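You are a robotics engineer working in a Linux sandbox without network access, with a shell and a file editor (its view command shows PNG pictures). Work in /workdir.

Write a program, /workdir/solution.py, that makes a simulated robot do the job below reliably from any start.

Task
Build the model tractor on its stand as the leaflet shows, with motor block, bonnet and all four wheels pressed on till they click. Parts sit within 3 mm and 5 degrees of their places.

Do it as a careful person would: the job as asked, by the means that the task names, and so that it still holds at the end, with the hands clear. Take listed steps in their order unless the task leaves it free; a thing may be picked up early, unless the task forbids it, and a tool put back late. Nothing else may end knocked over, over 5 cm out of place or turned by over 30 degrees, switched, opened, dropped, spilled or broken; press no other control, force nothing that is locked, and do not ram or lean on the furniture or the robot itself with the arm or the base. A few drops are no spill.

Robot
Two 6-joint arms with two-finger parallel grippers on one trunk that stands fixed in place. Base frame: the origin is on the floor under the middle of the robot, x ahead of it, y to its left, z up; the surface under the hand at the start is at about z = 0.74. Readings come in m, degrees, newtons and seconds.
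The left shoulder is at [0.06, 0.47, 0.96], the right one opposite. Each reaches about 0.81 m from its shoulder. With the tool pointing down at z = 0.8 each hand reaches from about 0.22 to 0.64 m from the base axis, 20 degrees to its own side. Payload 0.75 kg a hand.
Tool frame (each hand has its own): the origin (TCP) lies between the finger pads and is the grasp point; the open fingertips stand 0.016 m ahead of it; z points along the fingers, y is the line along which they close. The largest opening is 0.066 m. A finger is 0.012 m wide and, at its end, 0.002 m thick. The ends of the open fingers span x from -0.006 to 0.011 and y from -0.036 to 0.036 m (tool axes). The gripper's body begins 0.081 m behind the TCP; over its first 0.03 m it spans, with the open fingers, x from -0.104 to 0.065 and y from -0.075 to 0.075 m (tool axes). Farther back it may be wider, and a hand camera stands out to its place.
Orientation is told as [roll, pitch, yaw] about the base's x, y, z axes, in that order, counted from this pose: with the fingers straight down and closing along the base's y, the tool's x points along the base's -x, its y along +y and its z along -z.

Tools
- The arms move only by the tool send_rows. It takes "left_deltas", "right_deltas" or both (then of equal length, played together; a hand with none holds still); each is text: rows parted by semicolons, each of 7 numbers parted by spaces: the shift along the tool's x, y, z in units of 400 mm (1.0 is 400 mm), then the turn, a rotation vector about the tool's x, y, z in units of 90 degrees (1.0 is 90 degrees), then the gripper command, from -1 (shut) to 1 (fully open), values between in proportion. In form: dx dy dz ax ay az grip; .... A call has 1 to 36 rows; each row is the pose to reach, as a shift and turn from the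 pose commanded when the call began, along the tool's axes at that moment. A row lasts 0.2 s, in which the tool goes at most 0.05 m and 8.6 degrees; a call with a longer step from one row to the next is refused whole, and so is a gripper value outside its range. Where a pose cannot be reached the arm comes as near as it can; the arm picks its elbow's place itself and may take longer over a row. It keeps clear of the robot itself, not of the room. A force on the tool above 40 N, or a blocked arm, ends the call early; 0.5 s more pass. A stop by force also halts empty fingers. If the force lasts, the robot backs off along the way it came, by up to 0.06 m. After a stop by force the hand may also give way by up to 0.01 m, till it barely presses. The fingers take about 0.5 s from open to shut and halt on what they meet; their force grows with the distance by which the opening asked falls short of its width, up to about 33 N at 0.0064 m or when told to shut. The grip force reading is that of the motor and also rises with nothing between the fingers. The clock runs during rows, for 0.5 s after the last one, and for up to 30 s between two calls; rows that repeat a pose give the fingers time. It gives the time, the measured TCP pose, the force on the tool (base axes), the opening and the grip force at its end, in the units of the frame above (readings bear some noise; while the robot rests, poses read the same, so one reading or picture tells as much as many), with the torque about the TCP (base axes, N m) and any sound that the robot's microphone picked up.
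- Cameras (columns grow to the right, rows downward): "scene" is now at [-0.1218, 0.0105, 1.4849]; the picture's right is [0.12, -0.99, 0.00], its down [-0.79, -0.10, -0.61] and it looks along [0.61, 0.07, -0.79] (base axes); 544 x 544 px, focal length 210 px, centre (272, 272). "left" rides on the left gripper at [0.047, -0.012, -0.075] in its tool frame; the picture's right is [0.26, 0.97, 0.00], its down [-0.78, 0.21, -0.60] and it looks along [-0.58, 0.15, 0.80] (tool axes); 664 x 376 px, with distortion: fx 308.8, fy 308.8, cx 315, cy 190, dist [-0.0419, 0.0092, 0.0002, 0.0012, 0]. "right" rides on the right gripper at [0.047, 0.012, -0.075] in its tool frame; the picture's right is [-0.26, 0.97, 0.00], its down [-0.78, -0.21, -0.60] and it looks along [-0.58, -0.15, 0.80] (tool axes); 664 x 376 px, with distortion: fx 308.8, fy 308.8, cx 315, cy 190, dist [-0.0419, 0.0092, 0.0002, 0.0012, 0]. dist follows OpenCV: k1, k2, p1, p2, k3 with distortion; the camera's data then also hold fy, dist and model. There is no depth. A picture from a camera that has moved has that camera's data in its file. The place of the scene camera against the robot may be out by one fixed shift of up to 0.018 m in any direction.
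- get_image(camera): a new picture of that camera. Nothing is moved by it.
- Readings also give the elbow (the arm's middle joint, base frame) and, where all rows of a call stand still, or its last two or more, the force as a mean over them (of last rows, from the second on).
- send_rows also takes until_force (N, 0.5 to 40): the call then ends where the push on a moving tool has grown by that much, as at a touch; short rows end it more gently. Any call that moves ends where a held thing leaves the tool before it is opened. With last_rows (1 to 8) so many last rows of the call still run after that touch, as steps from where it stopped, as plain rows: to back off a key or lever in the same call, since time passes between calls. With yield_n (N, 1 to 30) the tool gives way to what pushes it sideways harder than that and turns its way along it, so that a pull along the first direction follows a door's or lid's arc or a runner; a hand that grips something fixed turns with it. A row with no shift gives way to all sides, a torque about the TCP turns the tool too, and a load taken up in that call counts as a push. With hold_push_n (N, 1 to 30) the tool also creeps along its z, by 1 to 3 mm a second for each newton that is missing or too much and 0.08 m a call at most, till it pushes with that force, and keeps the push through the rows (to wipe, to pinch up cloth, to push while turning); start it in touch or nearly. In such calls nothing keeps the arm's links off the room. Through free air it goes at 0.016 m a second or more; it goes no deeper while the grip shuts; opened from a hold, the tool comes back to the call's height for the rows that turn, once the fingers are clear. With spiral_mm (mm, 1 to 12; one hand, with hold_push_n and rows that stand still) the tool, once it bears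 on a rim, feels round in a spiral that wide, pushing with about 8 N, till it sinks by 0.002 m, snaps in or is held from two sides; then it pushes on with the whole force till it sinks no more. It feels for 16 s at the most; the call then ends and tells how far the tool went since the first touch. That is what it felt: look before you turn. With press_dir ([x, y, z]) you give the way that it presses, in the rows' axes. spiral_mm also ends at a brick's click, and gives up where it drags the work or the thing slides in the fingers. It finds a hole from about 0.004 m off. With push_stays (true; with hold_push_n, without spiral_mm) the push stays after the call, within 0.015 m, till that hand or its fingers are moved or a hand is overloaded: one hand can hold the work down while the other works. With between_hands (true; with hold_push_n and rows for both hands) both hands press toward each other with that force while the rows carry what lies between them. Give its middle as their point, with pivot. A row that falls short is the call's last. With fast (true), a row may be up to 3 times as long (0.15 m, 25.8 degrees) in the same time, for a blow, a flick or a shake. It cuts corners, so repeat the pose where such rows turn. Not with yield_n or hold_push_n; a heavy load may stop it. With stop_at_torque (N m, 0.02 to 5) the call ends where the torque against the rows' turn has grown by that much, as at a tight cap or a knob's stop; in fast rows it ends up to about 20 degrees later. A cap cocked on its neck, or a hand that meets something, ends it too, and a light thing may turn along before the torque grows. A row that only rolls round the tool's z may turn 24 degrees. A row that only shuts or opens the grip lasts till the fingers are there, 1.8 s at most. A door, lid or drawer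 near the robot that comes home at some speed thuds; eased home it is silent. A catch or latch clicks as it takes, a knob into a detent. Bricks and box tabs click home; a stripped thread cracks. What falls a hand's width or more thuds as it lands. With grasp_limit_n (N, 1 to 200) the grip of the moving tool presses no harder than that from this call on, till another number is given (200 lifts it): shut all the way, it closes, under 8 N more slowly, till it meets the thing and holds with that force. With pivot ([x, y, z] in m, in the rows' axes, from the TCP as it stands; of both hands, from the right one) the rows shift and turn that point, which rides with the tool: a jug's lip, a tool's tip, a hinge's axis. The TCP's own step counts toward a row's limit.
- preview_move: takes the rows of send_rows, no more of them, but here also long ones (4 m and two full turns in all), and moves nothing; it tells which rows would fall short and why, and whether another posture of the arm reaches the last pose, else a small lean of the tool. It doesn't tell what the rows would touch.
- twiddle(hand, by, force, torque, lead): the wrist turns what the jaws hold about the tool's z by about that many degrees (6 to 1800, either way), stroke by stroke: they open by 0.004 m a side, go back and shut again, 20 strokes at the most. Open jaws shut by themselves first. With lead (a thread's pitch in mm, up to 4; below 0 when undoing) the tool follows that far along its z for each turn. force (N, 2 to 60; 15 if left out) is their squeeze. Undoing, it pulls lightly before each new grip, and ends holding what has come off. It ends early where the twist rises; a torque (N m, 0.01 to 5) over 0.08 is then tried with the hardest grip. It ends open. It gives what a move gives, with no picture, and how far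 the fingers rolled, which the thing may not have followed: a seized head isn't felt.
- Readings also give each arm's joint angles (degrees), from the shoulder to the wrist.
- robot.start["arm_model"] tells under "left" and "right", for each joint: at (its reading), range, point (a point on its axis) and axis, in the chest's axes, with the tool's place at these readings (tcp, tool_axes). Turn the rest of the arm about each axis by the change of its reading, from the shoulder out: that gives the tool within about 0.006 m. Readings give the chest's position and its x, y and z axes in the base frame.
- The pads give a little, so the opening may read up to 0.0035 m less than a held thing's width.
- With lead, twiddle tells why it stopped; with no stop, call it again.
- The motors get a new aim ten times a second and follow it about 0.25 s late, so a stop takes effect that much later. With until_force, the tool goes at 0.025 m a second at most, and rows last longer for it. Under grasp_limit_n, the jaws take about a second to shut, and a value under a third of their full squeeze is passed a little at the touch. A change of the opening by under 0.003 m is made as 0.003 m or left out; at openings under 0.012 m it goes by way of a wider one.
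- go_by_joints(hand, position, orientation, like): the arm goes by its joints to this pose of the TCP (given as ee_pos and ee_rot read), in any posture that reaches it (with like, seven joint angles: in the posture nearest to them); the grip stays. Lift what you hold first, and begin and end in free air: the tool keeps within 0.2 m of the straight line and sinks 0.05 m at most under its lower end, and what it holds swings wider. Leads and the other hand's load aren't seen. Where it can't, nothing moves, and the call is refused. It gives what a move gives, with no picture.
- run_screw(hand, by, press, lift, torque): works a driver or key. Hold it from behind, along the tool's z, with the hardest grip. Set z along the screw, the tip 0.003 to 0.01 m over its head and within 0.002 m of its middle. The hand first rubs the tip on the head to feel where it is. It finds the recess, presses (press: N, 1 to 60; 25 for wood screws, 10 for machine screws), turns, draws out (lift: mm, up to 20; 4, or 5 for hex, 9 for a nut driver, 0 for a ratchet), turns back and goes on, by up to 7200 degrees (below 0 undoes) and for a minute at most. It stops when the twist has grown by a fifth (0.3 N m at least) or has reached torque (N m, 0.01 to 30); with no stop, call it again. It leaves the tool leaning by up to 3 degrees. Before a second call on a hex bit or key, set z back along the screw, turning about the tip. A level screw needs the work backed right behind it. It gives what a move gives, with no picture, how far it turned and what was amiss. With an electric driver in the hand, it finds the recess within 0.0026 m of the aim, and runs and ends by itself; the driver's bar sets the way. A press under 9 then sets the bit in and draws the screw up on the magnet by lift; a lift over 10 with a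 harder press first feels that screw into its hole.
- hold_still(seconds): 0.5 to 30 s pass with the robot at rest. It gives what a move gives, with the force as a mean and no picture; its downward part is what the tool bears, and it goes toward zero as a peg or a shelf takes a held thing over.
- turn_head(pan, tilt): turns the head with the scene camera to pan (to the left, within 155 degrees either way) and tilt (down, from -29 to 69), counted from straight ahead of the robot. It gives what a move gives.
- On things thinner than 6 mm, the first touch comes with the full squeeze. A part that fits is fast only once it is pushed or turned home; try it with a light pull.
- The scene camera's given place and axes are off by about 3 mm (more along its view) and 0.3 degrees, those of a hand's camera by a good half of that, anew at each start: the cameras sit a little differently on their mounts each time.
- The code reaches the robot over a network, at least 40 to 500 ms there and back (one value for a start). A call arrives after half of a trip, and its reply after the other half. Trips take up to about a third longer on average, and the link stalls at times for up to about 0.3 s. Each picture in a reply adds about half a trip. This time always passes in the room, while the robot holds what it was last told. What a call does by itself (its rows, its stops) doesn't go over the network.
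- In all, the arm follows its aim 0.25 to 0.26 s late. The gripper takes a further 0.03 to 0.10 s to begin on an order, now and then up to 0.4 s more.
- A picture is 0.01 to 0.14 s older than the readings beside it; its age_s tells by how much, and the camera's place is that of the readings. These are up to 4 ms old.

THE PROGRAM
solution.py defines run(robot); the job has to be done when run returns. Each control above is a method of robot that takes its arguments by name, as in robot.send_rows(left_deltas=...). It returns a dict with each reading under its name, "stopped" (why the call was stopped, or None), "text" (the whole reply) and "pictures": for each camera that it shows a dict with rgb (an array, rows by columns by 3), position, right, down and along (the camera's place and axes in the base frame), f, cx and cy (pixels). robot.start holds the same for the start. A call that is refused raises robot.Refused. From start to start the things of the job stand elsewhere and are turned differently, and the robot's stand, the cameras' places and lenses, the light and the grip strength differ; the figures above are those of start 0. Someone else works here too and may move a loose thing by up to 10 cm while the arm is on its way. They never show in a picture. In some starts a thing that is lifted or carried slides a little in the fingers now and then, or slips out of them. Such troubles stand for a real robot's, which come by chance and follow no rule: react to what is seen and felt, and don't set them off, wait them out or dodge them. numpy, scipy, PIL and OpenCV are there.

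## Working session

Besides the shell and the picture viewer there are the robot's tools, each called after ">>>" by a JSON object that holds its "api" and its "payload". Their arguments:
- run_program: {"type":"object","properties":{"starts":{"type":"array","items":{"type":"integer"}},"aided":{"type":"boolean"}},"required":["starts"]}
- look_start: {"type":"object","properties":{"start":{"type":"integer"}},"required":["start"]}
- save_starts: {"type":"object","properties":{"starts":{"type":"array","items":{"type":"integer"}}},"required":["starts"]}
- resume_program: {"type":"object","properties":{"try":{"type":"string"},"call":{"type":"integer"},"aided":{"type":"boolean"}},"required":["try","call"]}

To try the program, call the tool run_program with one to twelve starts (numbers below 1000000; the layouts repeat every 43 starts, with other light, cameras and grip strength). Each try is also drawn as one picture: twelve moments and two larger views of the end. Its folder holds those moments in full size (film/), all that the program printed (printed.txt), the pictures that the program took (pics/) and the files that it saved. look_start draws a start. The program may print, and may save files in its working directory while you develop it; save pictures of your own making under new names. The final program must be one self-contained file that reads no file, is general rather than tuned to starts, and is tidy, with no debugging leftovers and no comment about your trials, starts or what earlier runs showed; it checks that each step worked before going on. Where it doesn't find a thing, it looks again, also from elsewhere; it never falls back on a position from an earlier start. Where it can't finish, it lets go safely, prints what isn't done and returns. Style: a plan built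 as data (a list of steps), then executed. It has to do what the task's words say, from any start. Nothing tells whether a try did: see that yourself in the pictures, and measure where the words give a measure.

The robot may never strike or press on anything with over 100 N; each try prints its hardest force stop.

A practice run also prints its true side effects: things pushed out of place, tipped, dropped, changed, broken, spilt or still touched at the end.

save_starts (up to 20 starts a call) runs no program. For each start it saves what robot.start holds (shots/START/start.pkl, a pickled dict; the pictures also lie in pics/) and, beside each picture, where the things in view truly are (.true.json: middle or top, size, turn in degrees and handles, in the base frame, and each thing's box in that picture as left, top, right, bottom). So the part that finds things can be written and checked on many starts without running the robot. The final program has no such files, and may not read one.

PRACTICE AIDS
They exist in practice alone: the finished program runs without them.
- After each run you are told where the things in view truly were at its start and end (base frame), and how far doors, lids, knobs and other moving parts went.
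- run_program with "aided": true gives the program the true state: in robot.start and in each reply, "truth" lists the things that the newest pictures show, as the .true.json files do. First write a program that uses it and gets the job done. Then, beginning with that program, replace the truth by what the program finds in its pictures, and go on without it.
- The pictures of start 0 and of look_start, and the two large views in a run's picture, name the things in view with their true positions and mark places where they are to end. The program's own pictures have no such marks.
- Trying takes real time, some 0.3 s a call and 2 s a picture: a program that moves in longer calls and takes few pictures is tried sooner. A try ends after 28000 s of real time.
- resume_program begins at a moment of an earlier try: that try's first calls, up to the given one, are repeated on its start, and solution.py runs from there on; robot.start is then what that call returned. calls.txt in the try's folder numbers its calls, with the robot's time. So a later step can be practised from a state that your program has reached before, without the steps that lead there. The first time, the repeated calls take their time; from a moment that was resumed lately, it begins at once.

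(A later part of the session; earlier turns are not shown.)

>>> {"api": "run_program", "payload": {"starts": [44,49,53,54,56,58,60,61,64,67,73,82], "aided": true}}

```text
start 44: the program ran to its end; ended at 2553 s after 1022 calls; force stops 1, the hardest at 43 N; side effects: none; picture: runs/017_start44/film.png
truly, at the start (base frame, m): tractor chassis on its stand middle [0.468, 0.035, 0.784], turned -90.0 degrees; radiator grille middle [0.337, 0.293, 0.764], turned 14.0 degrees; dash and fuel tank middle [0.447, 0.318, 0.771], turned -30.0 degrees; steering wheel middle [0.494, -0.109, 0.757], turned -168.0 degrees; exhaust stack middle [0.552, -0.151, 0.773], turned 82.0 degrees; air cleaner middle [0.469, -0.197, 0.76], turned 19.0 degrees; brown tractor seat middle [0.269, 0.381, 0.754], turned 88.0 degrees; roll bar middle [0.349, -0.141, 0.789], turned -84.0 degrees; front ballast middle [0.353, 0.426, 0.749], turned -20.0 degrees; mudguard middle [0.345, 0.228, 0.766], turned -137.0 degrees; mudguard middle [0.382, -0.223, 0.766], turned -102.0 degrees; grey motor block middle [0.572, 0.308, 0.763], turned 100.0 degrees; teal bonnet middle [0.596, -0.259, 0.76], turned 155.0 degrees; rear tractor wheel middle [0.471, 0.364, 0.791], turned 8.0 degrees; front tractor wheel middle [0.366, 0.357, 0.773], turned 5.0 degrees; rear tractor wheel middle [0.477, -0.307, 0.791], turned 12.0 degrees
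truly, at the end (base frame, m): tractor chassis on its stand middle [0.358, -0.006, 0.784], turned -91.0 degrees; radiator grille middle [0.294, -0.005, 0.821], turned -91.0 degrees; dash and fuel tank middle [0.379, -0.006, 0.842], turned -91.0 degrees; steering wheel middle [0.494, -0.109, 0.757], turned -168.0 degrees; exhaust stack middle [0.552, -0.151, 0.773], turned 82.0 degrees; air cleaner middle [0.469, -0.197, 0.76], turned 19.0 degrees; brown tractor seat middle [0.419, 0.009, 0.839], turned -88.0 degrees; roll bar middle [0.552, -0.049, 0.744], turned -76.0 degrees; front ballast middle [0.271, -0.005, 0.805], turned 91.0 degrees; mudguard middle [0.418, -0.039, 0.837], turned -90.0 degrees; mudguard middle [0.357, 0.011, 0.761], turned 85.0 degrees; grey motor block middle [0.335, -0.006, 0.825], turned -91.0 degrees; teal bonnet middle [0.326, -0.005, 0.847], turned -91.0 degrees; rear tractor wheel middle [0.419, 0.046, 0.806], turned 173.0 degrees; front tractor wheel middle [0.301, 0.038, 0.788], turned 179.0 degrees; rear tractor wheel middle [0.418, -0.055, 0.806], turned 0.0 degrees
truly, parts that move: right front tractor axle turns from 0 (shut) to 360 (open) degrees: -0 at the start, -0 to -0 on the way, 0 at the end; left front tractor axle turns from 0 (shut) to 360 (open) degrees: -0 at the start, -0 to -0 on the way, -0 at the end; left rear tractor axle turns from 0 (shut) to 360 (open) degrees: 0 at the start, -11 to 1.4 on the way, -11 at the end; right rear tractor axle turns from 0 (shut) to 360 (open) degrees: 0 at the start, 0 to 7.8 on the way, 4.4 at the end
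END ['fit the right mudguard', 'fit the roll bar']

start 49: the program ran to its end; ended at 2461 s after 1028 calls; force stops 0; side effects: none; picture: runs/017_start49/film.png
truly, at the start (base frame, m): tractor chassis on its stand middle [0.388, 0.052, 0.784], turned 71.0 degrees; dash and fuel tank middle [0.352, 0.18, 0.771], turned 0.0 degrees; steering wheel middle [0.461, -0.125, 0.757], turned -30.0 degrees; exhaust stack middle [0.53, -0.113, 0.773], turned -159.0 degrees; air cleaner middle [0.393, -0.215, 0.76], turned -90.0 degrees; brown tractor seat middle [0.468, 0.19, 0.766], turned -51.0 degrees; roll bar middle [0.303, -0.132, 0.789], turned -90.0 degrees; front ballast middle [0.368, 0.26, 0.758], turned 91.0 degrees; mudguard middle [0.299, 0.235, 0.766], turned 62.0 degrees; mudguard middle [0.346, -0.198, 0.766], turned -24.0 degrees; grey motor block middle [0.585, 0.35, 0.759], turned 21.0 degrees; teal bonnet middle [0.554, -0.284, 0.759], turned 36.0 degrees; rear tractor wheel middle [0.429, 0.385, 0.791], turned 0.0 degrees; front tractor wheel middle [0.324, 0.384, 0.773], turned 0.0 degrees; rear tractor wheel middle [0.413, -0.311, 0.791], turned 5.0 degrees; front tractor wheel middle [0.308, -0.307, 0.773], turned 3.0 degrees
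truly, at the end (base frame, m): tractor chassis on its stand middle [0.358, 0.018, 0.784], turned 76.0 degrees; radiator grille middle [0.458, 0.324, 0.764], turned -108.0 degrees; dash and fuel tank middle [0.321, 0.026, 0.841], turned 77.0 degrees; steering wheel middle [0.434, -0.153, 0.757], turned -164.0 degrees; exhaust stack middle [0.53, -0.113, 0.773], turned -159.0 degrees; air cleaner middle [0.393, -0.215, 0.76], turned -90.0 degrees; brown tractor seat middle [0.299, 0.033, 0.837], turned 77.0 degrees; roll bar middle [0.276, 0.039, 0.86], turned 76.0 degrees; front ballast middle [0.442, -0.004, 0.805], turned -104.0 degrees; mudguard middle [0.308, 0.064, 0.837], turned 76.0 degrees; mudguard middle [0.292, 0.0, 0.837], turned -105.0 degrees; grey motor block middle [0.381, 0.012, 0.825], turned 75.0 degrees; teal bonnet middle [0.39, 0.01, 0.847], turned 75.0 degrees; rear tractor wheel middle [0.312, 0.079, 0.806], turned 166.0 degrees; front tractor wheel middle [0.404, -0.039, 0.788], turned 166.0 degrees; rear tractor wheel middle [0.288, -0.015, 0.806], turned 166.0 degrees
truly, parts that move: left rear tractor axle turns from 0 (shut) to 360 (open) degrees: -0 at the start, -14.1 to -0 on the way, -14.1 at the end; right rear tractor axle turns from 0 (shut) to 360 (open) degrees: 0 at the start, -9.9 to 0 on the way, -9.8 at the end; right front tractor axle turns from 0 (shut) to 360 (open) degrees: 0 at the start, -57.5 to 0 on the way, -57.5 at the end; left front tractor axle turns from 0 (shut) to 360 (open) degrees: 22.7 at the start, 22.7 to 22.7 on the way, 22.7 at the end
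END ['fit the grille', 'fit the steering wheel']

start 53: the program ran to its end; ended at 1759 s after 682 calls; force stops 0; side effects: none; picture: runs/017_start53/film.png
truly, at the start (base frame, m): tractor chassis on its stand middle [0.501, 0.032, 0.784], turned 93.0 degrees; radiator grille middle [0.467, 0.254, 0.764], turned -75.0 degrees; dash and fuel tank middle [0.546, 0.434, 0.767], turned 120.0 degrees; steering wheel middle [0.551, -0.131, 0.757], turned -145.0 degrees; exhaust stack middle [0.684, -0.168, 0.764], turned -110.0 degrees; air cleaner middle [0.545, -0.259, 0.76], turned 124.0 degrees; brown tractor seat middle [0.446, 0.164, 0.766], turned -156.0 degrees; roll bar middle [0.405, -0.125, 0.789], turned -92.0 degrees; front ballast middle [0.515, 0.164, 0.758], turned 15.0 degrees; mudguard middle [0.364, 0.262, 0.766], turned 54.0 degrees; mudguard middle [0.481, -0.192, 0.766], turned -66.0 degrees; grey motor block middle [0.578, 0.275, 0.763], turned 110.0 degrees; teal bonnet middle [0.654, -0.275, 0.758], turned 83.0 degrees; rear tractor wheel middle [0.513, 0.381, 0.791], turned 0.0 degrees; front tractor wheel middle [0.408, 0.377, 0.773], turned 0.0 degrees; rear tractor wheel middle [0.507, -0.308, 0.791], turned 3.0 degrees
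truly, at the end (base frame, m): tractor chassis on its stand middle [0.373, 0.03, 0.783], turned 90.0 degrees; radiator grille middle [0.436, 0.031, 0.821], turned 90.0 degrees; dash and fuel tank middle [0.352, 0.03, 0.841], turned 90.0 degrees; steering wheel middle [0.341, 0.03, 0.861], turned -55.0 degrees; exhaust stack middle [0.684, -0.168, 0.764], turned -110.0 degrees; air cleaner middle [0.389, 0.026, 0.86], turned 76.0 degrees; brown tractor seat middle [0.311, 0.03, 0.836], turned 88.0 degrees; roll bar middle [0.287, 0.03, 0.858], turned -90.0 degrees; front ballast middle [0.459, 0.03, 0.805], turned 92.0 degrees; mudguard middle [0.312, 0.064, 0.835], turned 90.0 degrees; mudguard middle [0.312, -0.003, 0.835], turned -90.0 degrees; grey motor block middle [0.395, 0.03, 0.824], turned 90.0 degrees; teal bonnet middle [0.404, 0.03, 0.847], turned 89.0 degrees; rear tractor wheel middle [0.312, 0.079, 0.804], turned 180.0 degrees; front tractor wheel middle [0.431, 0.074, 0.788], turned 180.0 degrees; rear tractor wheel middle [0.312, -0.018, 0.804], turned 0.0 degrees
truly, parts that move: left rear tractor axle turns from 0 (shut) to 360 (open) degrees: 0 at the start, 0 to 12.1 on the way, 12.1 at the end; right rear tractor axle turns from 0 (shut) to 360 (open) degrees: 0 at the start, -4.8 to 0.1 on the way, -4.8 at the end; right front tractor axle turns from 0 (shut) to 360 (open) degrees: 0 at the start, -16.5 to 0 on the way, -15.7 at the end; left front tractor axle turns from 0 (shut) to 360 (open) degrees: -0 at the start, -0 to 1.9 on the way, 1.9 at the end
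END ['fit the exhaust']

start 54: the program ran to its end; ended at 2372 s after 964 calls; force stops 0; side effects: none; picture: runs/017_start54/film.png
truly, at the start (base frame, m): tractor chassis on its stand middle [0.468, -0.015, 0.784], turned -90.0 degrees; radiator grille middle [0.429, 0.231, 0.764], turned 58.0 degrees; dash and fuel tank middle [0.496, 0.197, 0.771], turned -17.0 degrees; steering wheel middle [0.464, -0.174, 0.757], turned 152.0 degrees; exhaust stack middle [0.627, -0.232, 0.764], turned 81.0 degrees; air cleaner middle [0.473, -0.274, 0.76], turned -28.0 degrees; brown tractor seat middle [0.32, 0.371, 0.766], turned 61.0 degrees; roll bar middle [0.345, -0.179, 0.789], turned -88.0 degrees; front ballast middle [0.476, 0.085, 0.749], turned -12.0 degrees; mudguard middle [0.336, 0.224, 0.766], turned 96.0 degrees; mudguard middle [0.295, -0.153, 0.766], turned -10.0 degrees; grey motor block middle [0.557, 0.285, 0.763], turned -91.0 degrees; teal bonnet middle [0.617, -0.305, 0.757], turned -123.0 degrees; rear tractor wheel middle [0.47, 0.326, 0.791], turned 3.0 degrees; front tractor wheel middle [0.365, 0.329, 0.773], turned 0.0 degrees; rear tractor wheel middle [0.462, -0.354, 0.791], turned 6.0 degrees
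truly, at the end (base frame, m): tractor chassis on its stand middle [0.344, -0.037, 0.784], turned -77.0 degrees; radiator grille middle [0.429, 0.231, 0.764], turned 58.0 degrees; dash and fuel tank middle [0.364, -0.032, 0.842], turned -76.0 degrees; steering wheel middle [0.373, -0.03, 0.863], turned 101.0 degrees; exhaust stack middle [0.295, -0.054, 0.874], turned -152.0 degrees; air cleaner middle [0.326, -0.036, 0.861], turned 168.0 degrees; brown tractor seat middle [0.403, -0.023, 0.837], turned -77.0 degrees; roll bar middle [0.427, -0.018, 0.86], turned 103.0 degrees; front ballast middle [0.259, -0.056, 0.805], turned 103.0 degrees; mudguard middle [0.395, 0.009, 0.837], turned 103.0 degrees; mudguard middle [0.409, -0.056, 0.837], turned -77.0 degrees; grey motor block middle [0.321, -0.042, 0.825], turned -77.0 degrees; teal bonnet middle [0.312, -0.044, 0.847], turned -76.0 degrees; rear tractor wheel middle [0.392, 0.024, 0.806], turned -167.0 degrees; front tractor wheel middle [0.278, -0.007, 0.788], turned -167.0 degrees; rear tractor wheel middle [0.413, -0.071, 0.806], turned -168.0 degrees
END ['fit the grille']

start 56: the program ran to its end; ended at 2164 s after 882 calls; force stops 1, the hardest at 40 N; side effects: none; picture: runs/017_start56/film.png
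truly, at the start (base frame, m): tractor chassis on its stand middle [0.434, 0.056, 0.784], turned 81.0 degrees; radiator grille middle [0.507, 0.209, 0.764], turned -33.0 degrees; dash and fuel tank middle [0.387, 0.283, 0.771], turned 124.0 degrees; steering wheel middle [0.465, -0.169, 0.757], turned 145.0 degrees; exhaust stack middle [0.518, -0.105, 0.773], turned 60.0 degrees; air cleaner middle [0.454, -0.118, 0.76], turned 23.0 degrees; brown tractor seat middle [0.4, 0.201, 0.766], turned 111.0 degrees; roll bar middle [0.296, -0.141, 0.789], turned -88.0 degrees; front ballast middle [0.465, 0.329, 0.758], turned 128.0 degrees; mudguard middle [0.31, 0.268, 0.766], turned -25.0 degrees; mudguard middle [0.356, -0.23, 0.766], turned 124.0 degrees; grey motor block middle [0.606, 0.362, 0.759], turned 1.0 degrees; teal bonnet middle [0.563, -0.251, 0.757], turned -136.0 degrees; rear tractor wheel middle [0.455, 0.373, 0.791], turned 6.0 degrees; front tractor wheel middle [0.35, 0.368, 0.773], turned 4.0 degrees; rear tractor wheel middle [0.413, -0.315, 0.791], turned 7.0 degrees
truly, at the end (base frame, m): tractor chassis on its stand middle [0.353, 0.007, 0.784], turned 82.0 degrees; radiator grille middle [0.416, -0.001, 0.821], turned 82.0 degrees; dash and fuel tank middle [0.333, 0.01, 0.842], turned 82.0 degrees; steering wheel middle [0.323, 0.011, 0.863], turned -175.0 degrees; exhaust stack middle [0.404, 0.006, 0.874], turned 60.0 degrees; air cleaner middle [0.369, 0.0, 0.861], turned 124.0 degrees; brown tractor seat middle [0.293, 0.016, 0.837], turned 84.0 degrees; roll bar middle [0.269, 0.019, 0.86], turned 82.0 degrees; front ballast middle [0.439, -0.004, 0.805], turned -98.0 degrees; mudguard middle [0.298, 0.048, 0.837], turned 82.0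 degrees; mudguard middle [0.289, -0.017, 0.837], turned -98.0 degrees; grey motor block middle [0.376, 0.004, 0.825], turned 83.0 degrees; teal bonnet middle [0.385, 0.003, 0.847], turned 82.0 degrees; rear tractor wheel middle [0.3, 0.063, 0.806], turned 172.0 degrees; front tractor wheel middle [0.416, 0.043, 0.788], turned -8.0 degrees; rear tractor wheel middle [0.287, -0.032, 0.806], turned -8.0 degrees
END []

start 58: the program ran to its end; ended at 2791 s after 1136 calls; force stops 0; side effects: none; picture: runs/017_start58/film.png
truly, at the start (base frame, m): tractor chassis on its stand middle [0.434, -0.012, 0.784], turned 91.0 degrees; radiator grille middle [0.286, 0.214, 0.764], turned 73.0 degrees; dash and fuel tank middle [0.399, 0.317, 0.771], turned 68.0 degrees; steering wheel middle [0.41, -0.138, 0.757], turned -89.0 degrees; exhaust stack middle [0.58, -0.18, 0.764], turned -104.0 degrees; air cleaner middle [0.454, -0.132, 0.76], turned -157.0 degrees; brown tractor seat middle [0.239, 0.213, 0.766], turned 36.0 degrees; roll bar middle [0.31, -0.14, 0.789], turned -89.0 degrees; front ballast middle [0.444, 0.137, 0.749], turned -170.0 degrees; mudguard middle [0.321, 0.316, 0.766], turned 88.0 degrees; mudguard middle [0.346, -0.222, 0.766], turned 152.0 degrees; grey motor block middle [0.488, 0.325, 0.763], turned -77.0 degrees; teal bonnet middle [0.582, -0.268, 0.757], turned -109.0 degrees; rear tractor wheel middle [0.411, 0.38, 0.791], turned 3.0 degrees; front tractor wheel middle [0.305, 0.382, 0.773], turned 0.0 degrees; rear tractor wheel middle [0.422, -0.317, 0.791], turned 5.0 degrees
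truly, at the end (base frame, m): tractor chassis on its stand middle [0.352, -0.012, 0.784], turned 90.0 degrees; radiator grille middle [0.416, -0.012, 0.821], turned 91.0 degrees; dash and fuel tank middle [0.332, -0.012, 0.842], turned 90.0 degrees; steering wheel middle [0.322, -0.012, 0.863], turned 5.0 degrees; exhaust stack middle [0.403, -0.008, 0.874], turned -58.0 degrees; air cleaner middle [0.369, -0.018, 0.861], turned -61.0 degrees; brown tractor seat middle [0.291, -0.012, 0.837], turned 91.0 degrees; roll bar middle [0.267, -0.012, 0.86], turned 90.0 degrees; front ballast middle [0.439, -0.012, 0.805], turned -90.0 degrees; mudguard middle [0.291, -0.045, 0.837], turned -91.0 degrees; mudguard middle [0.292, 0.021, 0.837], turned 89.0 degrees; grey motor block middle [0.375, -0.012, 0.825], turned 89.0 degrees; teal bonnet middle [0.384, -0.012, 0.847], turned 90.0 degrees; rear tractor wheel middle [0.292, -0.06, 0.806], turned 180.0 degrees; front tractor wheel middle [0.41, -0.056, 0.788], turned 0.0 degrees; rear tractor wheel middle [0.292, 0.036, 0.806], turned 180.0 degrees
truly, parts that move: left rear tractor axle turns from 0 (shut) to 360 (open) degrees: 0 at the start, -66 to 0 on the way, -64.1 at the end; right rear tractor axle turns from 0 (shut) to 360 (open) degrees: 0 at the start, -3 to 2.3 on the way, -3 at the end; left front tractor axle turns from 0 (shut) to 360 (open) degrees: -0 at the start, -0 to -0 on the way, -0 at the end; right front tractor axle turns from 0 (shut) to 360 (open) degrees: 0 at the start, 0 to 0 on the way, 0 at the end
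END ['press the front wheels home']

start 60: the program ran to its end; ended at 2175 s after 844 calls; force stops 0; side effects: none; picture: runs/017_start60/film.png
truly, at the start (base frame, m): tractor chassis on its stand middle [0.445, -0.03, 0.784], turned -78.0 degrees; radiator grille middle [0.296, 0.179, 0.764], turned -112.0 degrees; dash and fuel tank middle [0.423, 0.076, 0.755], turned 85.0 degrees; steering wheel middle [0.495, -0.248, 0.757], turned 166.0 degrees; exhaust stack middle [0.638, -0.183, 0.764], turned 69.0 degrees; air cleaner middle [0.506, -0.202, 0.76], turned -95.0 degrees; brown tractor seat middle [0.472, 0.246, 0.766], turned -143.0 degrees; roll bar middle [0.357, -0.175, 0.789], turned -91.0 degrees; front ballast middle [0.378, 0.129, 0.758], turned 25.0 degrees; mudguard middle [0.348, 0.266, 0.766], turned -103.0 degrees; mudguard middle [0.39, -0.241, 0.766], turned 96.0 degrees; grey motor block middle [0.578, 0.207, 0.763], turned -6.0 degrees; teal bonnet middle [0.623, -0.251, 0.756], turned -27.0 degrees; rear tractor wheel middle [0.455, 0.335, 0.791], turned -1.0 degrees; front tractor wheel middle [0.35, 0.331, 0.773], turned 0.0 degrees; rear tractor wheel middle [0.465, -0.355, 0.791], turned 3.0 degrees
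truly, at the end (base frame, m): tractor chassis on its stand middle [0.344, -0.04, 0.784], turned -78.0 degrees; radiator grille middle [0.282, -0.054, 0.821], turned -76.0 degrees; dash and fuel tank middle [0.364, -0.036, 0.842], turned -78.0 degrees; steering wheel middle [0.374, -0.034, 0.863], turned 60.0 degrees; exhaust stack middle [0.638, -0.183, 0.764], turned 69.0 degrees; air cleaner middle [0.326, -0.039, 0.861], turned -39.0 degrees; brown tractor seat middle [0.404, -0.027, 0.837], turned -78.0 degrees; roll bar middle [0.427, -0.023, 0.86], turned 102.0 degrees; front ballast middle [0.259, -0.058, 0.805], turned -78.0 degrees; mudguard middle [0.396, 0.004, 0.837], turned 102.0 degrees; mudguard middle [0.41, -0.06, 0.837], turned -78.0 degrees; grey motor block middle [0.322, -0.045, 0.825], turned -78.0 degrees; teal bonnet middle [0.312, -0.047, 0.847], turned -77.0 degrees; rear tractor wheel middle [0.393, 0.02, 0.806], turned -168.0 degrees; front tractor wheel middle [0.278, -0.01, 0.788], turned 12.0 degrees; rear tractor wheel middle [0.413, -0.075, 0.806], turned 12.0 degrees
END ['fit the exhaust']

start 61: the program ran to its end; ended at 1925 s after 877 calls; force stops 0; side effects: none; picture: runs/017_start61/film.png
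truly, at the start (base frame, m): tractor chassis on its stand middle [0.468, 0.024, 0.784], turned 90.0 degrees; radiator grille middle [0.421, 0.14, 0.764], turned -90.0 degrees; dash and fuel tank middle [0.284, 0.321, 0.755], turned -22.0 degrees; steering wheel middle [0.472, -0.186, 0.757], turned -110.0 degrees; exhaust stack middle [0.562, -0.224, 0.773], turned -91.0 degrees; air cleaner middle [0.527, -0.174, 0.76], turned -115.0 degrees; brown tractor seat middle [0.474, 0.173, 0.766], turned 105.0 degrees; roll bar middle [0.353, -0.182, 0.789], turned -90.0 degrees; front ballast middle [0.533, 0.122, 0.758], turned -16.0 degrees; mudguard middle [0.329, 0.134, 0.766], turned -96.0 degrees; mudguard middle [0.319, -0.246, 0.766], turned 91.0 degrees; grey motor block middle [0.611, 0.342, 0.763], turned -51.0 degrees; teal bonnet middle [0.536, -0.265, 0.76], turned -90.0 degrees; rear tractor wheel middle [0.484, 0.333, 0.791], turned 2.0 degrees; front tractor wheel middle [0.379, 0.331, 0.773], turned 1.0 degrees; rear tractor wheel middle [0.463, -0.361, 0.791], turned 3.0 degrees
truly, at the end (base frame, m): tractor chassis on its stand middle [0.356, 0.014, 0.784], turned 91.0 degrees; radiator grille middle [0.42, 0.016, 0.821], turned 91.0 degrees; dash and fuel tank middle [0.336, 0.013, 0.842], turned 92.0 degrees; steering wheel middle [0.326, 0.013, 0.863], turned -138.0 degrees; exhaust stack middle [0.407, 0.02, 0.874], turned 117.0 degrees; air cleaner middle [0.373, 0.009, 0.861], turned -11.0 degrees; brown tractor seat middle [0.295, 0.013, 0.837], turned 93.0 degrees; roll bar middle [0.271, 0.012, 0.86], turned 91.0 degrees; front ballast middle [0.443, 0.016, 0.805], turned 92.0 degrees; mudguard middle [0.295, 0.046, 0.837], turned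 92.0 degrees; mudguard middle [0.297, -0.02, 0.837], turned -87.0 degrees; grey motor block middle [0.379, 0.015, 0.825], turned 92.0 degrees; teal bonnet middle [0.389, 0.015, 0.847], turned 92.0 degrees; rear tractor wheel middle [0.295, 0.061, 0.806], turned -179.0 degrees; front tractor wheel middle [0.413, 0.059, 0.788], turned -179.0 degrees; rear tractor wheel middle [0.297, -0.036, 0.806], turned 2.0 degrees
END []

start 64: the program ran to its end; ended at 2317 s after 907 calls; force stops 0; side effects: none; picture: runs/017_start64/film.png
truly, at the start (base frame, m): tractor chassis on its stand middle [0.468, -0.065, 0.784], turned -90.0 degrees; radiator grille middle [0.478, 0.228, 0.764], turned 176.0 degrees; dash and fuel tank middle [0.554, 0.089, 0.771], turned -84.0 degrees; steering wheel middle [0.497, -0.227, 0.757], turned 19.0 degrees; exhaust stack middle [0.631, -0.203, 0.764], turned -97.0 degrees; air cleaner middle [0.499, -0.283, 0.76], turned 89.0 degrees; brown tractor seat middle [0.38, 0.122, 0.766], turned 73.0 degrees; roll bar middle [0.353, -0.232, 0.789], turned -90.0 degrees; front ballast middle [0.368, 0.06, 0.758], turned 28.0 degrees; mudguard middle [0.385, 0.176, 0.766], turned 98.0 degrees; mudguard middle [0.319, -0.313, 0.766], turned 1.0 degrees; grey motor block middle [0.659, 0.187, 0.757], turned -30.0 degrees; teal bonnet middle [0.582, -0.352, 0.76], turned 63.0 degrees; rear tractor wheel middle [0.482, 0.27, 0.791], turned 8.0 degrees; front tractor wheel middle [0.379, 0.252, 0.773], turned 8.0 degrees; rear tractor wheel middle [0.463, -0.411, 0.791], turned 5.0 degrees
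truly, at the end (base frame, m): tractor chassis on its stand middle [0.344, -0.093, 0.784], turned -85.0 degrees; radiator grille middle [0.49, 0.212, 0.757], turned -178.0 degrees; dash and fuel tank middle [0.364, -0.091, 0.842], turned -86.0 degrees; steering wheel middle [0.374, -0.09, 0.863], turned -93.0 degrees; exhaust stack middle [0.631, -0.203, 0.764], turned -97.0 degrees; air cleaner middle [0.327, -0.089, 0.861], turned -13.0 degrees; brown tractor seat middle [0.405, -0.088, 0.837], turned -85.0 degrees; roll bar middle [0.429, -0.086, 0.86], turned 94.0 degrees; front ballast middle [0.257, -0.1, 0.805], turned 94.0 degrees; mudguard middle [0.401, -0.055, 0.837], turned 94.0 degrees; mudguard middle [0.406, -0.121, 0.837], turned -85.0 degrees; grey motor block middle [0.321, -0.095, 0.825], turned -85.0 degrees; teal bonnet middle [0.312, -0.095, 0.847], turned -86.0 degrees; rear tractor wheel middle [0.4, -0.04, 0.806], turned -176.0 degrees; front tractor wheel middle [0.283, -0.054, 0.788], turned 5.0 degrees; rear tractor wheel middle [0.408, -0.136, 0.806], turned 5.0 degrees
END ['fit the grille', 'fit the exhaust']

start 67: the program ran to its end; ended at 1818 s after 757 calls; force stops 2, the hardest at 40 N; side effects: none; picture: runs/017_start67/film.png
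truly, at the start (base frame, m): tractor chassis on its stand middle [0.352, 0.047, 0.784], turned 105.0 degrees; radiator grille middle [0.467, 0.192, 0.764], turned 67.0 degrees; dash and fuel tank middle [0.431, 0.319, 0.771], turned 17.0 degrees; steering wheel middle [0.441, -0.238, 0.757], turned 1.0 degrees; exhaust stack middle [0.528, -0.174, 0.773], turned -40.0 degrees; air cleaner middle [0.439, -0.196, 0.76], turned 159.0 degrees; brown tractor seat middle [0.395, 0.164, 0.766], turned -15.0 degrees; roll bar middle [0.344, -0.119, 0.789], turned -97.0 degrees; front ballast middle [0.433, 0.431, 0.755], turned 43.0 degrees; mudguard middle [0.303, 0.301, 0.766], turned 90.0 degrees; mudguard middle [0.293, -0.207, 0.766], turned -172.0 degrees; grey motor block middle [0.578, 0.331, 0.757], turned 0.0 degrees; teal bonnet middle [0.515, -0.224, 0.76], turned -97.0 degrees; rear tractor wheel middle [0.413, 0.381, 0.791], turned 5.0 degrees; front tractor wheel middle [0.308, 0.377, 0.773], turned 3.0 degrees; rear tractor wheel middle [0.43, -0.31, 0.791], turned -4.0 degrees
truly, at the end (base frame, m): tractor chassis on its stand middle [0.346, 0.029, 0.784], turned 111.0 degrees; radiator grille middle [0.467, 0.189, 0.764], turned 66.0 degrees; dash and fuel tank middle [0.327, 0.022, 0.842], turned 110.0 degrees; steering wheel middle [0.318, 0.018, 0.863], turned 42.0 degrees; exhaust stack middle [0.392, 0.052, 0.874], turned -87.0 degrees; air cleaner middle [0.364, 0.03, 0.861], turned 93.0 degrees; brown tractor seat middle [0.289, 0.008, 0.837], turned 112.0 degrees; roll bar middle [0.266, -0.001, 0.86], turned -68.0 degrees; front ballast middle [0.427, 0.06, 0.805], turned -69.0 degrees; mudguard middle [0.301, -0.023, 0.837], turned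 -69.0 degrees; mudguard middle [0.278, 0.039, 0.837], turned 110.0 degrees; grey motor block middle [0.367, 0.037, 0.825], turned 111.0 degrees; teal bonnet middle [0.376, 0.04, 0.847], turned 110.0 degrees; rear tractor wheel middle [0.273, 0.053, 0.806], turned -161.0 degrees; front tractor wheel middle [0.385, 0.09, 0.788], turned -159.0 degrees; rear tractor wheel middle [0.307, -0.037, 0.806], turned 21.0 degrees
truly, parts that move: left rear tractor axle turns from 0 (shut) to 360 (open) degrees: 0 at the start, -0.4 to 3.3 on the way, 2 at the end; right rear tractor axle turns from 0 (shut) to 360 (open) degrees: 0 at the start, -8 to 0 on the way, -7.2 at the end; right front tractor axle turns from 0 (shut) to 360 (open) degrees: -0 at the start, -0.1 to -0 on the way, -0.1 at the end; left front tractor axle turns from 0 (shut) to 360 (open) degrees: -0 at the start, -0 to -0 on the way, 0 at the end
END ['fit the grille']

start 73: the program ran to its end; ended at 2346 s after 1014 calls; force stops 0; side effects: none; picture: runs/017_start73/film.png
truly, at the start (base frame, m): tractor chassis on its stand middle [0.468, -0.015, 0.784], turned -90.0 degrees; radiator grille middle [0.33, 0.202, 0.764], turned -172.0 degrees; dash and fuel tank middle [0.529, 0.066, 0.755], turned -121.0 degrees; steering wheel middle [0.453, -0.182, 0.757], turned -90.0 degrees; exhaust stack middle [0.614, -0.129, 0.764], turned 19.0 degrees; air cleaner middle [0.487, -0.228, 0.76], turned -29.0 degrees; brown tractor seat middle [0.503, 0.279, 0.766], turned 71.0 degrees; roll bar middle [0.353, -0.182, 0.789], turned -90.0 degrees; front ballast middle [0.42, 0.15, 0.758], turned 3.0 degrees; mudguard middle [0.423, 0.242, 0.766], turned 87.0 degrees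; mudguard middle [0.332, -0.258, 0.766], turned -141.0 degrees; grey motor block middle [0.567, 0.27, 0.763], turned 161.0 degrees; teal bonnet middle [0.618, -0.315, 0.757], turned 58.0 degrees; rear tractor wheel middle [0.486, 0.327, 0.791], turned -1.0 degrees; front tractor wheel middle [0.381, 0.331, 0.773], turned -3.0 degrees; rear tractor wheel middle [0.463, -0.361, 0.791], turned 5.0 degrees
truly, at the end (base frame, m): tractor chassis on its stand middle [0.342, -0.041, 0.784], turned -80.0 degrees; radiator grille middle [0.279, -0.051, 0.821], turned -80.0 degrees; dash and fuel tank middle [0.362, -0.037, 0.842], turned -80.0 degrees; steering wheel middle [0.371, -0.035, 0.863], turned 80.0 degrees; exhaust stack middle [0.292, -0.054, 0.874], turned 137.0 degrees; air cleaner middle [0.324, -0.039, 0.861], turned -17.0 degrees; brown tractor seat middle [0.402, -0.031, 0.837], turned -81.0 degrees; roll bar middle [0.425, -0.026, 0.86], turned 99.0 degrees; front ballast middle [0.256, -0.055, 0.805], turned -81.0 degrees; mudguard middle [0.395, 0.002, 0.837], turned 99.0 degrees; mudguard middle [0.406, -0.063, 0.837], turned -82.0 degrees; grey motor block middle [0.319, -0.045, 0.825], turned -80.0 degrees; teal bonnet middle [0.31, -0.046, 0.847], turned -81.0 degrees; rear tractor wheel middle [0.393, 0.017, 0.806], turned -171.0 degrees; front tractor wheel middle [0.277, -0.008, 0.788], turned 10.0 degrees; rear tractor wheel middle [0.409, -0.078, 0.806], turned -170.0 degrees
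END []

start 82: the program ran to its end; ended at 1268 s after 497 calls; force stops 0; side effects: none; picture: runs/017_start82/film.png
truly, at the start (base frame, m): tractor chassis on its stand middle [0.418, 0.035, 0.784], turned -90.0 degrees; radiator grille middle [0.431, 0.194, 0.764], turned 160.0 degrees; dash and fuel tank middle [0.406, 0.431, 0.767], turned 46.0 degrees; steering wheel middle [0.405, -0.139, 0.757], turned -60.0 degrees; exhaust stack middle [0.585, -0.116, 0.764], turned -11.0 degrees; air cleaner middle [0.451, -0.264, 0.76], turned -132.0 degrees; brown tractor seat middle [0.344, 0.163, 0.766], turned 82.0 degrees; roll bar middle [0.304, -0.129, 0.789], turned -88.0 degrees; front ballast middle [0.447, 0.294, 0.758], turned -50.0 degrees; mudguard middle [0.296, 0.446, 0.751], turned 97.0 degrees; mudguard middle [0.307, -0.228, 0.766], turned -88.0 degrees; grey motor block middle [0.539, 0.326, 0.76], turned -3.0 degrees; teal bonnet middle [0.53, -0.214, 0.76], turned 155.0 degrees; rear tractor wheel middle [0.395, 0.377, 0.791], turned 2.0 degrees; front tractor wheel middle [0.29, 0.379, 0.773], turned 0.0 degrees; rear tractor wheel middle [0.42, -0.303, 0.791], turned 7.0 degrees
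truly, at the end (base frame, m): tractor chassis on its stand middle [0.361, -0.002, 0.784], turned -86.0 degrees; radiator grille middle [0.428, 0.143, 0.753], turned 179.0 degrees; dash and fuel tank middle [0.381, -0.001, 0.842], turned -86.0 degrees; steering wheel middle [0.406, -0.138, 0.757], turned -60.0 degrees; exhaust stack middle [0.585, -0.116, 0.764], turned -11.0 degrees; air cleaner middle [0.451, -0.264, 0.76], turned -132.0 degrees; brown tractor seat middle [0.344, 0.163, 0.766], turned 82.0 degrees; roll bar middle [0.305, -0.127, 0.789], turned -88.0 degrees; front ballast middle [0.447, 0.294, 0.758], turned -50.0 degrees; mudguard middle [0.296, 0.446, 0.751], turned 97.0 degrees; mudguard middle [0.308, -0.226, 0.766], turned -89.0 degrees; grey motor block middle [0.338, -0.004, 0.825], turned -86.0 degrees; teal bonnet middle [0.328, -0.005, 0.847], turned -86.0 degrees; rear tractor wheel middle [0.417, 0.05, 0.806], turned 5.0 degrees; front tractor wheel middle [0.3, 0.038, 0.788], turned 96.0 degrees; rear tractor wheel middle [0.424, -0.046, 0.806], turned 4.0 degrees
truly, parts that move: left front tractor axle turns from 0 (shut) to 360 (open) degrees: -0 at the start, -8.1 to -0 on the way, -8.1 at the end; right front tractor axle turns from 0 (shut) to 360 (open) degrees: -0 at the start, -0 to 0.1 on the way, 0.1 at the end; right rear tractor axle turns from 0 (shut) to 360 (open) degrees: 0 at the start, -1.3 to 13.6 on the way, 13.6 at the end; left rear tractor axle turns from 0 (shut) to 360 (open) degrees: 0 at the start, 0 to 0 on the way, 0 at the end
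END ['fit the grille', 'press the front wheels home']
```

```bash
cd /workdir; for s in 44 49 53 54 56 58 60 61 64 67 73 82; do echo "== $s $(tail -1 runs/017_start$s/dev.txt)"; grep -E 'TROUBLE|Trace' runs/017_start$s/dev.txt | cut -c1-150 | sed 's/TROUBLE //'; done
```

```text
== 44 2553 #1022 real 5664.09 cpu 702.85
 377 #165 fit the grille: the fingers did not get round the grille
1298 #544 fit the left mudguard: the mudguard slipped out of the fingers
1344 #561 fit the left mudguard: the mudguard slipped out of the fingers
1634 #679 fit the right mudguard: the mudguard does not go on
1839 #757 fit the right mudguard: the mudguard does not go on
2055 #832 fit the right mudguard: the mudguard does not go on
2249 #900 fit the right mudguard: the mudguard slipped out of the fingers
2416 #973 fit the roll bar: the roll bar does not sit on its place
2460 #995 fit the roll bar: there is no way to take the roll bar
2492 #1005 fit the roll bar: there is no way to take the roll bar
2525 #1015 fit the roll bar: there is no way to take the roll bar
== 49 2461 #1028 real 5283.29 cpu 703.4
 390 #169 fit the grille: the grille is no longer where it was
 441 #185 fit the grille: the grille is no longer where it was
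 461 #194 fit the grille: there is no way to take the grille
 509 #206 fit the grille: there is no way to take the grille
1150 #449 fit the left front wheel: the front wheel slipped out of the fingers
1494 #579 press the front wheels home: not both wheels have clicked
1554 #608 press the front wheels home: not both wheels have clicked
2033 #830 fit the steering wheel: the steering wheel does not go on
2174 #894 fit the steering wheel: the steering wheel does not go on
2309 #958 fit the steering wheel: the steering wheel does not go on
2441 #1022 fit the steering wheel: the steering wheel does not go on
== 53 1759 #682 real 3781.61 cpu 486.06
1634 #649 fit the exhaust: there is no way to take the exhaust
1670 #659 fit the exhaust: there is no way to take the exhaust
1709 #669 fit the exhaust: there is no way to take the exhaust
1741 #679 fit the exhaust: there is no way to take the exhaust
== 54 2372 #964 real 4977.06 cpu 684.25
 390 #163 fit the grille: the grille is no longer where it was
 414 #173 fit the grille: there is no way to take the grille
 468 #185 fit the grille: the grille is no longer where it was
 506 #199 fit the grille: there is no way to take the grille
1378 #535 fit the ballast: the ballast does not go on
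== 56 2164 #882 real 4545.92 cpu 542.16
1229 #495 press the front wheels home: not both wheels have clicked
1294 #524 press the front wheels home: not both wheels have clicked
1696 #692 fit the right mudguard: the mudguard does not go on
== 58 2791 #1136 real 5801.5 cpu 708.84
1298 #502 press the front wheels home: not both wheels have clicked
1367 #535 press the front wheels home: not both wheels have clicked
1435 #567 press the front wheels home: not both wheels have clicked
1503 #599 press the front wheels home: not both wheels have clicked
1729 #674 fit the ballast: the ballast does not go on
2101 #822 fit the ballast: the ballast could not be brought into a usable grip
== 60 2175 #844 real 4480.46 cpu 559.85
 609 #248 fit the bonnet: the bonnet is no longer where it was
 846 #334 fit the bonnet: the bonnet does not go on
1983 #778 fit the exhaust: the fingers did not close on the exhaust as they should
2048 #802 fit the exhaust: the fingers did not close on the exhaust as they should
2097 #821 fit the exhaust: the fingers did not close on the exhaust as they should
2142 #836 fit the exhaust: there is no way to take the exhaust
== 61 1925 #877 real 4145.13 cpu 512.4
 482 #212 fit the dash: the dash slipped out of the fingers
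1200 #526 press the front wheels home: not both wheels have clicked
1785 #819 fit the exhaust: the exhaust does not go on
== 64 2317 #907 real 5013.53 cpu 846.52
 389 #162 fit the grille: the fingers did not close on the grille as they should
 565 #230 fit the grille: the grille is not to be seen
 662 #267 fit the grille: the grille is no longer where it was
 840 #336 fit the grille: the grille is not to be seen
2150 #838 fit the exhaust: the exhaust is no longer where it was
2197 #858 fit the exhaust: the fingers did not close on the exhaust as they should
2235 #871 fit the exhaust: the exhaust is no longer where it was
2306 #903 fit the exhaust: the fingers did not close on the exhaust as they should
== 67 1818 #757 real 3870.96 cpu 504.09
 333 #146 fit the grille: the grille is no longer where it was
 398 #168 fit the grille: the fingers did not get round the grille
 450 #186 fit the grille: the grille is no longer where it was
 489 #199 fit the grille: there is no way to take the grille
 775 #312 fit the right rear wheel: the hand was held up on its way
1205 #478 press the front wheels home: not both wheels have clicked
== 73 2346 #1014 real 5082.21 cpu 838.65
 487 #211 fit the motor block: the motor block does not go on
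 590 #254 fit the grille: the grille is no longer where it was
 770 #326 fit the grille: there is no way to take the grille
== 82 1268 #497 real 3023.54 cpu 442.79
 191 #88 fit the motor block: the motor block slipped out of the fingers
 295 #129 fit the motor block: the motor block slipped out of the fingers
 443 #184 fit the grille: the grille is no longer where it was
 514 #208 fit the grille: there is no way to take the grille
 553 #218 fit the grille: there is no way to take the grille
 606 #236 fit the grille: the fingers did not close on the grille as they should
1235 #486 press the front wheels home: the hands cannot reach both hubs
1248 #490 press the front wheels home: the hands cannot reach both hubs
1252 #492 press the front wheels home: the hands cannot reach both hubs
1257 #494 press the front wheels home: the hands cannot reach both hubs
```

```bash
cd /workdir && cat dev/lg.sh; for s in 49 54 67; do echo == $s; grep 'sightings grille' runs/017_start$s/dev.txt | head -2 | cut -c1-150;  sed -n '/fit the grille$/,/===== 4/p' runs/017_start$s/dev.txt | grep -vE 'creep|saw . chassis|refind|grip 66' | cut -c1-210 | head -28; done
```

```text
#!/bin/bash
# lg.sh RUN a b [grep -v pattern]: log lines for calls a..b
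awk -v a=$2 -v b=$3 '{n=substr($2,2)+0; if ($2 ~ /^#/ && n>=a && n<=b) print}' /workdir/runs/$1/dev.txt | grep -vE "${4:- saw |creep|grip|CHECKP}" | sed -E 's/^ *[0-9]+ //; s/  +/ /g; s/\[ /[/g; s/ \]/]/g; s/([0-9])\.([] ])/\1\2/g; s/ cpu[0-9.]+//' | cut -c1-${5:-210}
== 49
  88 #57 < sightings grille [ 391. -343.  755.] 629/0.15 [472. 313. 727.] 427/0.13 [ 249. -181.  760.] 290/0.19 cpu21.0
 339 #159 < sightings grille [ 392. -342.  756.] 633/0.12 [ 249. -228.  765.] 627/0.39 [ 260. -352.  762.] 579/0.19 cpu11.7
 312 #145 ===== 3 fit the grille
 324 #151    ways 473/0.11 470/0.10 444/0.10 346/0.10
 324 #151 < inspect False grille@[ 391. -343.  755.] tilt62 yaw-166  cpu7.3
 339 #159 < sightings grille [ 392. -342.  756.] 633/0.12 [ 249. -228.  765.] 627/0.39 [ 260. -352.  762.] 579/0.19 cpu11.7
 358 #163    ways 522/0.10 505/0.11 480/0.11 343/0.09
 358 #163 < inspect False grille@[ 392. -342.  756.] tilt110 yaw-157  cpu5.7
 370 #167    ways 273/0.18 169/0.19 131/0.19 59/0.15
 370 #167   saw r grille 0.24 100 [-0.   0.1  0.2] [-0.  -0.3 -0.3]
 370 #167 < inspect True grille@[ 248. -200.  771.] tilt84 yaw-179  cpu6.3
 370 #167 < pick Hold(239 right w30 tcp[ 261. -203.  782.] z[-0.56  0.27 -0.78] x[-0.8 -0.1  0.6] inpart z[ 0.7 -0.7  0.2] y[-0.1  0.1  1. ] p[-13.   9.  12.]) cpu7.0
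 390 #169   NOT SEEN right grille
 390 #169 TROUBLE fit the grille: the grille is no longer where it was
 412 #179    ways 249/0.18 237/0.19 226/0.16 186/0.14
 428 #183   NOT SEEN right grille
 428 #183 < inspect True grille@[ 253. -230.  760.] tilt162 yaw179  cpu7.8
 428 #183 < pick Hold(246 right w30 tcp[ 270. -230.  773.] z[-0.61  0.   -0.79] x[-0.8  0.2  0.6] inpart z[0.7 0.2 0.7] y[-0.1  1.  -0.1] p[-17.  -3.   3.]) cpu6.4
 441 #185   NOT SEEN right grille
 441 #185 TROUBLE fit the grille: the grille is no longer where it was
 461 #194    ways 1092/0.31 757/0.25 731/0.31 549/0.31
 461 #194   saw r grille 0.27 92 [ 0.1  0.1 -0.1] [ 0.  -0.3 -0. ]
 461 #194 < inspect True grille@[ 256. -245.  734.] tilt169 yaw180  cpu5.7
 461 #194 < pick NOHOLD cpu4.7
 461 #194 TROUBLE fit the grille: there is no way to take the grille
 491 #202    ways 708/0.22 530/0.25 484/0.24 462/0.19
 509 #206   NOT SEEN right grille
 509 #206 < inspect True grille@[ 256. -250.  715.] tilt8 yaw179  cpu6.7
 509 #206 < pick NOHOLD cpu4.7
 509 #206 TROUBLE fit the grille: there is no way to take the grille
== 54
  86 #57 < sightings grille [301. 232. 761.] 1166/0.19 [ 295. -203.  769.] 387/0.24 [ 320. -386.  745.] 367/0.31 cpu19.0
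2293 #937 < sightings grille [299. 234. 760.] 970/0.21 [ 309. -157.  743.] 571/0.24 [ 454. -356.  749.] 550/0.19 cpu16.9
 347 #152 ===== 3 fit the grille
 356 #157    ways 889/0.18 877/0.17 751/0.18 712/0.19
 376 #161   NOT SEEN left grille
 376 #161 < inspect True grille@[297. 220. 769.] tilt169 yaw176 TRUE[132.  11.  -5.] tilt0 yaw-32 cpu10.1
 376 #161 < pick Hold(180 left w30 tcp[312. 220. 778.] z[-0.69 -0.08 -0.72] x[-0.7  0.2  0.7] inpart z[ 0.7 -0.   0.7] y[ 0.  1. -0.] p[-14.  -0.   6.]) cpu5.7
 390 #163   NOT SEEN left grille
 390 #163 TROUBLE fit the grille: the grille is no longer where it was
 414 #173    ways 1297/0.18 895/0.17 798/0.17 757/0.21
 414 #173   NOT SEEN left grille
 414 #173 < inspect True grille@[314. 223. 722.] tilt168 yaw171 TRUE[115.   8.  42.] tilt0 yaw-32 cpu5.8
 414 #173 < pick NOHOLD cpu5.6
 414 #173 TROUBLE fit the grille: there is no way to take the grille
 437 #179    ways 862/0.16 749/0.16 656/0.19 542/0.15
 458 #183   NOT SEEN left grille
 458 #183 < inspect True grille@[301. 228. 763.] tilt119 yaw180 TRUE[128.   3.   1.] tilt0 yaw-32 cpu10.4
 458 #183 < pick Hold(221 left w30 tcp[313. 230. 775.] z[-0.5  -0.16 -0.85] x[-0.8  0.4  0.4] inpart z[ 0.7 -0.7  0.2] y[-0.1  0.1  1. ] p[-13.   9.  12.]) cpu4.6
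 468 #185   NOT SEEN left grille
 468 #185 TROUBLE fit the grille: the grille is no longer where it was
 492 #195    ways 975/0.18 929/0.19 733/0.17 700/0.19
 506 #199   saw l grille 0.25 124 [ 0.2  0.1 -0. ] [ 0.1 -0.2  0.4]
 506 #199 < inspect True grille@[313. 238. 741.] tilt168 yaw177 TRUE[116.  -7.  23.] tilt0 yaw-32 cpu6.7
 506 #199 < pick NOHOLD cpu3.9
 506 #199 TROUBLE fit the grille: there is no way to take the grille
 515 #201 FAILED fit the grille
 515 #201 CHECKPOINT 3 201
 515 #201 ===== 4 fit the dash
== 67
  88 #57 < sightings grille [ 293. -217.  755.] 824/0.33 cpu2.6
 291 #136 < sightings grille [ 286. -217.  759.] 619/0.33 cpu2.5
 271 #123 ===== 3 fit the grille
 281 #128 < inspect False grille@[ 293. -217.  755.] tilt89 yaw-86  cpu1.5
 291 #136 < sightings grille [ 286. -217.  759.] 619/0.33 cpu2.5
 300 #140    ways 776/0.28 741/0.29 690/0.31 663/0.26
 319 #144   saw r grille 0.23 72 [-1.8 -0.1  0.2] [0.1 1.  0.4]
 319 #144 < inspect True grille@[ 286. -218.  759.] tilt165 yaw173  cpu8.1
 319 #144 < pick Hold(256 right w30 tcp[ 303. -221.  773.] z[-0.58  0.12 -0.81] x[-0.8  0.3  0.6] inpart z[0.7 0.2 0.7] y[-0.1  1.  -0.1] p[-17.  -3.   3.]) cpu5.2
 333 #146   NOT SEEN right grille
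 333 #146 TROUBLE fit the grille: the grille is no longer where it was
 358 #157    ways 698/0.25 513/0.27 473/0.25 453/0.29
 377 #161   NOT SEEN right grille
 377 #161 < inspect True grille@[ 289. -211.  751.] tilt147 yaw177 TRUE[178. 400.  13.] tilt0 yaw-24 cpu8.4
 377 #161 < pick Hold(273 right w16 tcp[ 289. -214.  772.] z[ 0.08  0.3  -0.95] x[-0.  -1.  -0.3] inpart z[-0.  -0.3  1. ] y[ 1. -0. -0.] p[ 0.  8. -5.]) cpu6.5
 389 #163   saw r grille 0.2 149 [ 0.9 -3.2 -0.8] [ 3.5 -2.6  3.8]
 396 #167    >> stopped in row 5 (right hand): the force on the tool passed its limit at 40 N (the readings are from after the stop); the commanded pose is now the measured one
 398 #168 TROUBLE fit the grille: the fingers did not get round the grille
 422 #180    ways 578/0.26 466/0.28 457/0.26 452/0.35
 439 #184   NOT SEEN right grille
 439 #184 < inspect True grille@[ 287. -214.  757.] tilt18 yaw174 TRUE[180. 403.   7.] tilt0 yaw-24 cpu9.4
 439 #184 < pick Hold(72 right w30 tcp[ 305. -224.  783.] z[-0.39  0.31 -0.87] x[-0.9 -0.1  0.4] inpart z[ 0.5 -0.  -0.9] y[-0. -1. -0.] p[-20.   0.  39.]) cpu4.4
 450 #186   NOT SEEN right grille
 450 #186 TROUBLE fit the grille: the grille is no longer where it was
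 471 #195    ways 439/0.22 351/0.20 342/0.29 332/0.27
 489 #199   saw r grille 0.41 67 [ 0.2 -0.3 -0.1] [-0.3  0.2 -0.2]
 489 #199 < inspect True grille@[ 300. -209.  744.] tilt86 yaw-80 TRUE[167. 398.  20.] tilt0 yaw-24 cpu7.2
 489 #199 < pick NOHOLD cpu4.5
 489 #199 TROUBLE fit the grille: there is no way to take the grille
 501 #202 FAILED fit the grille
```

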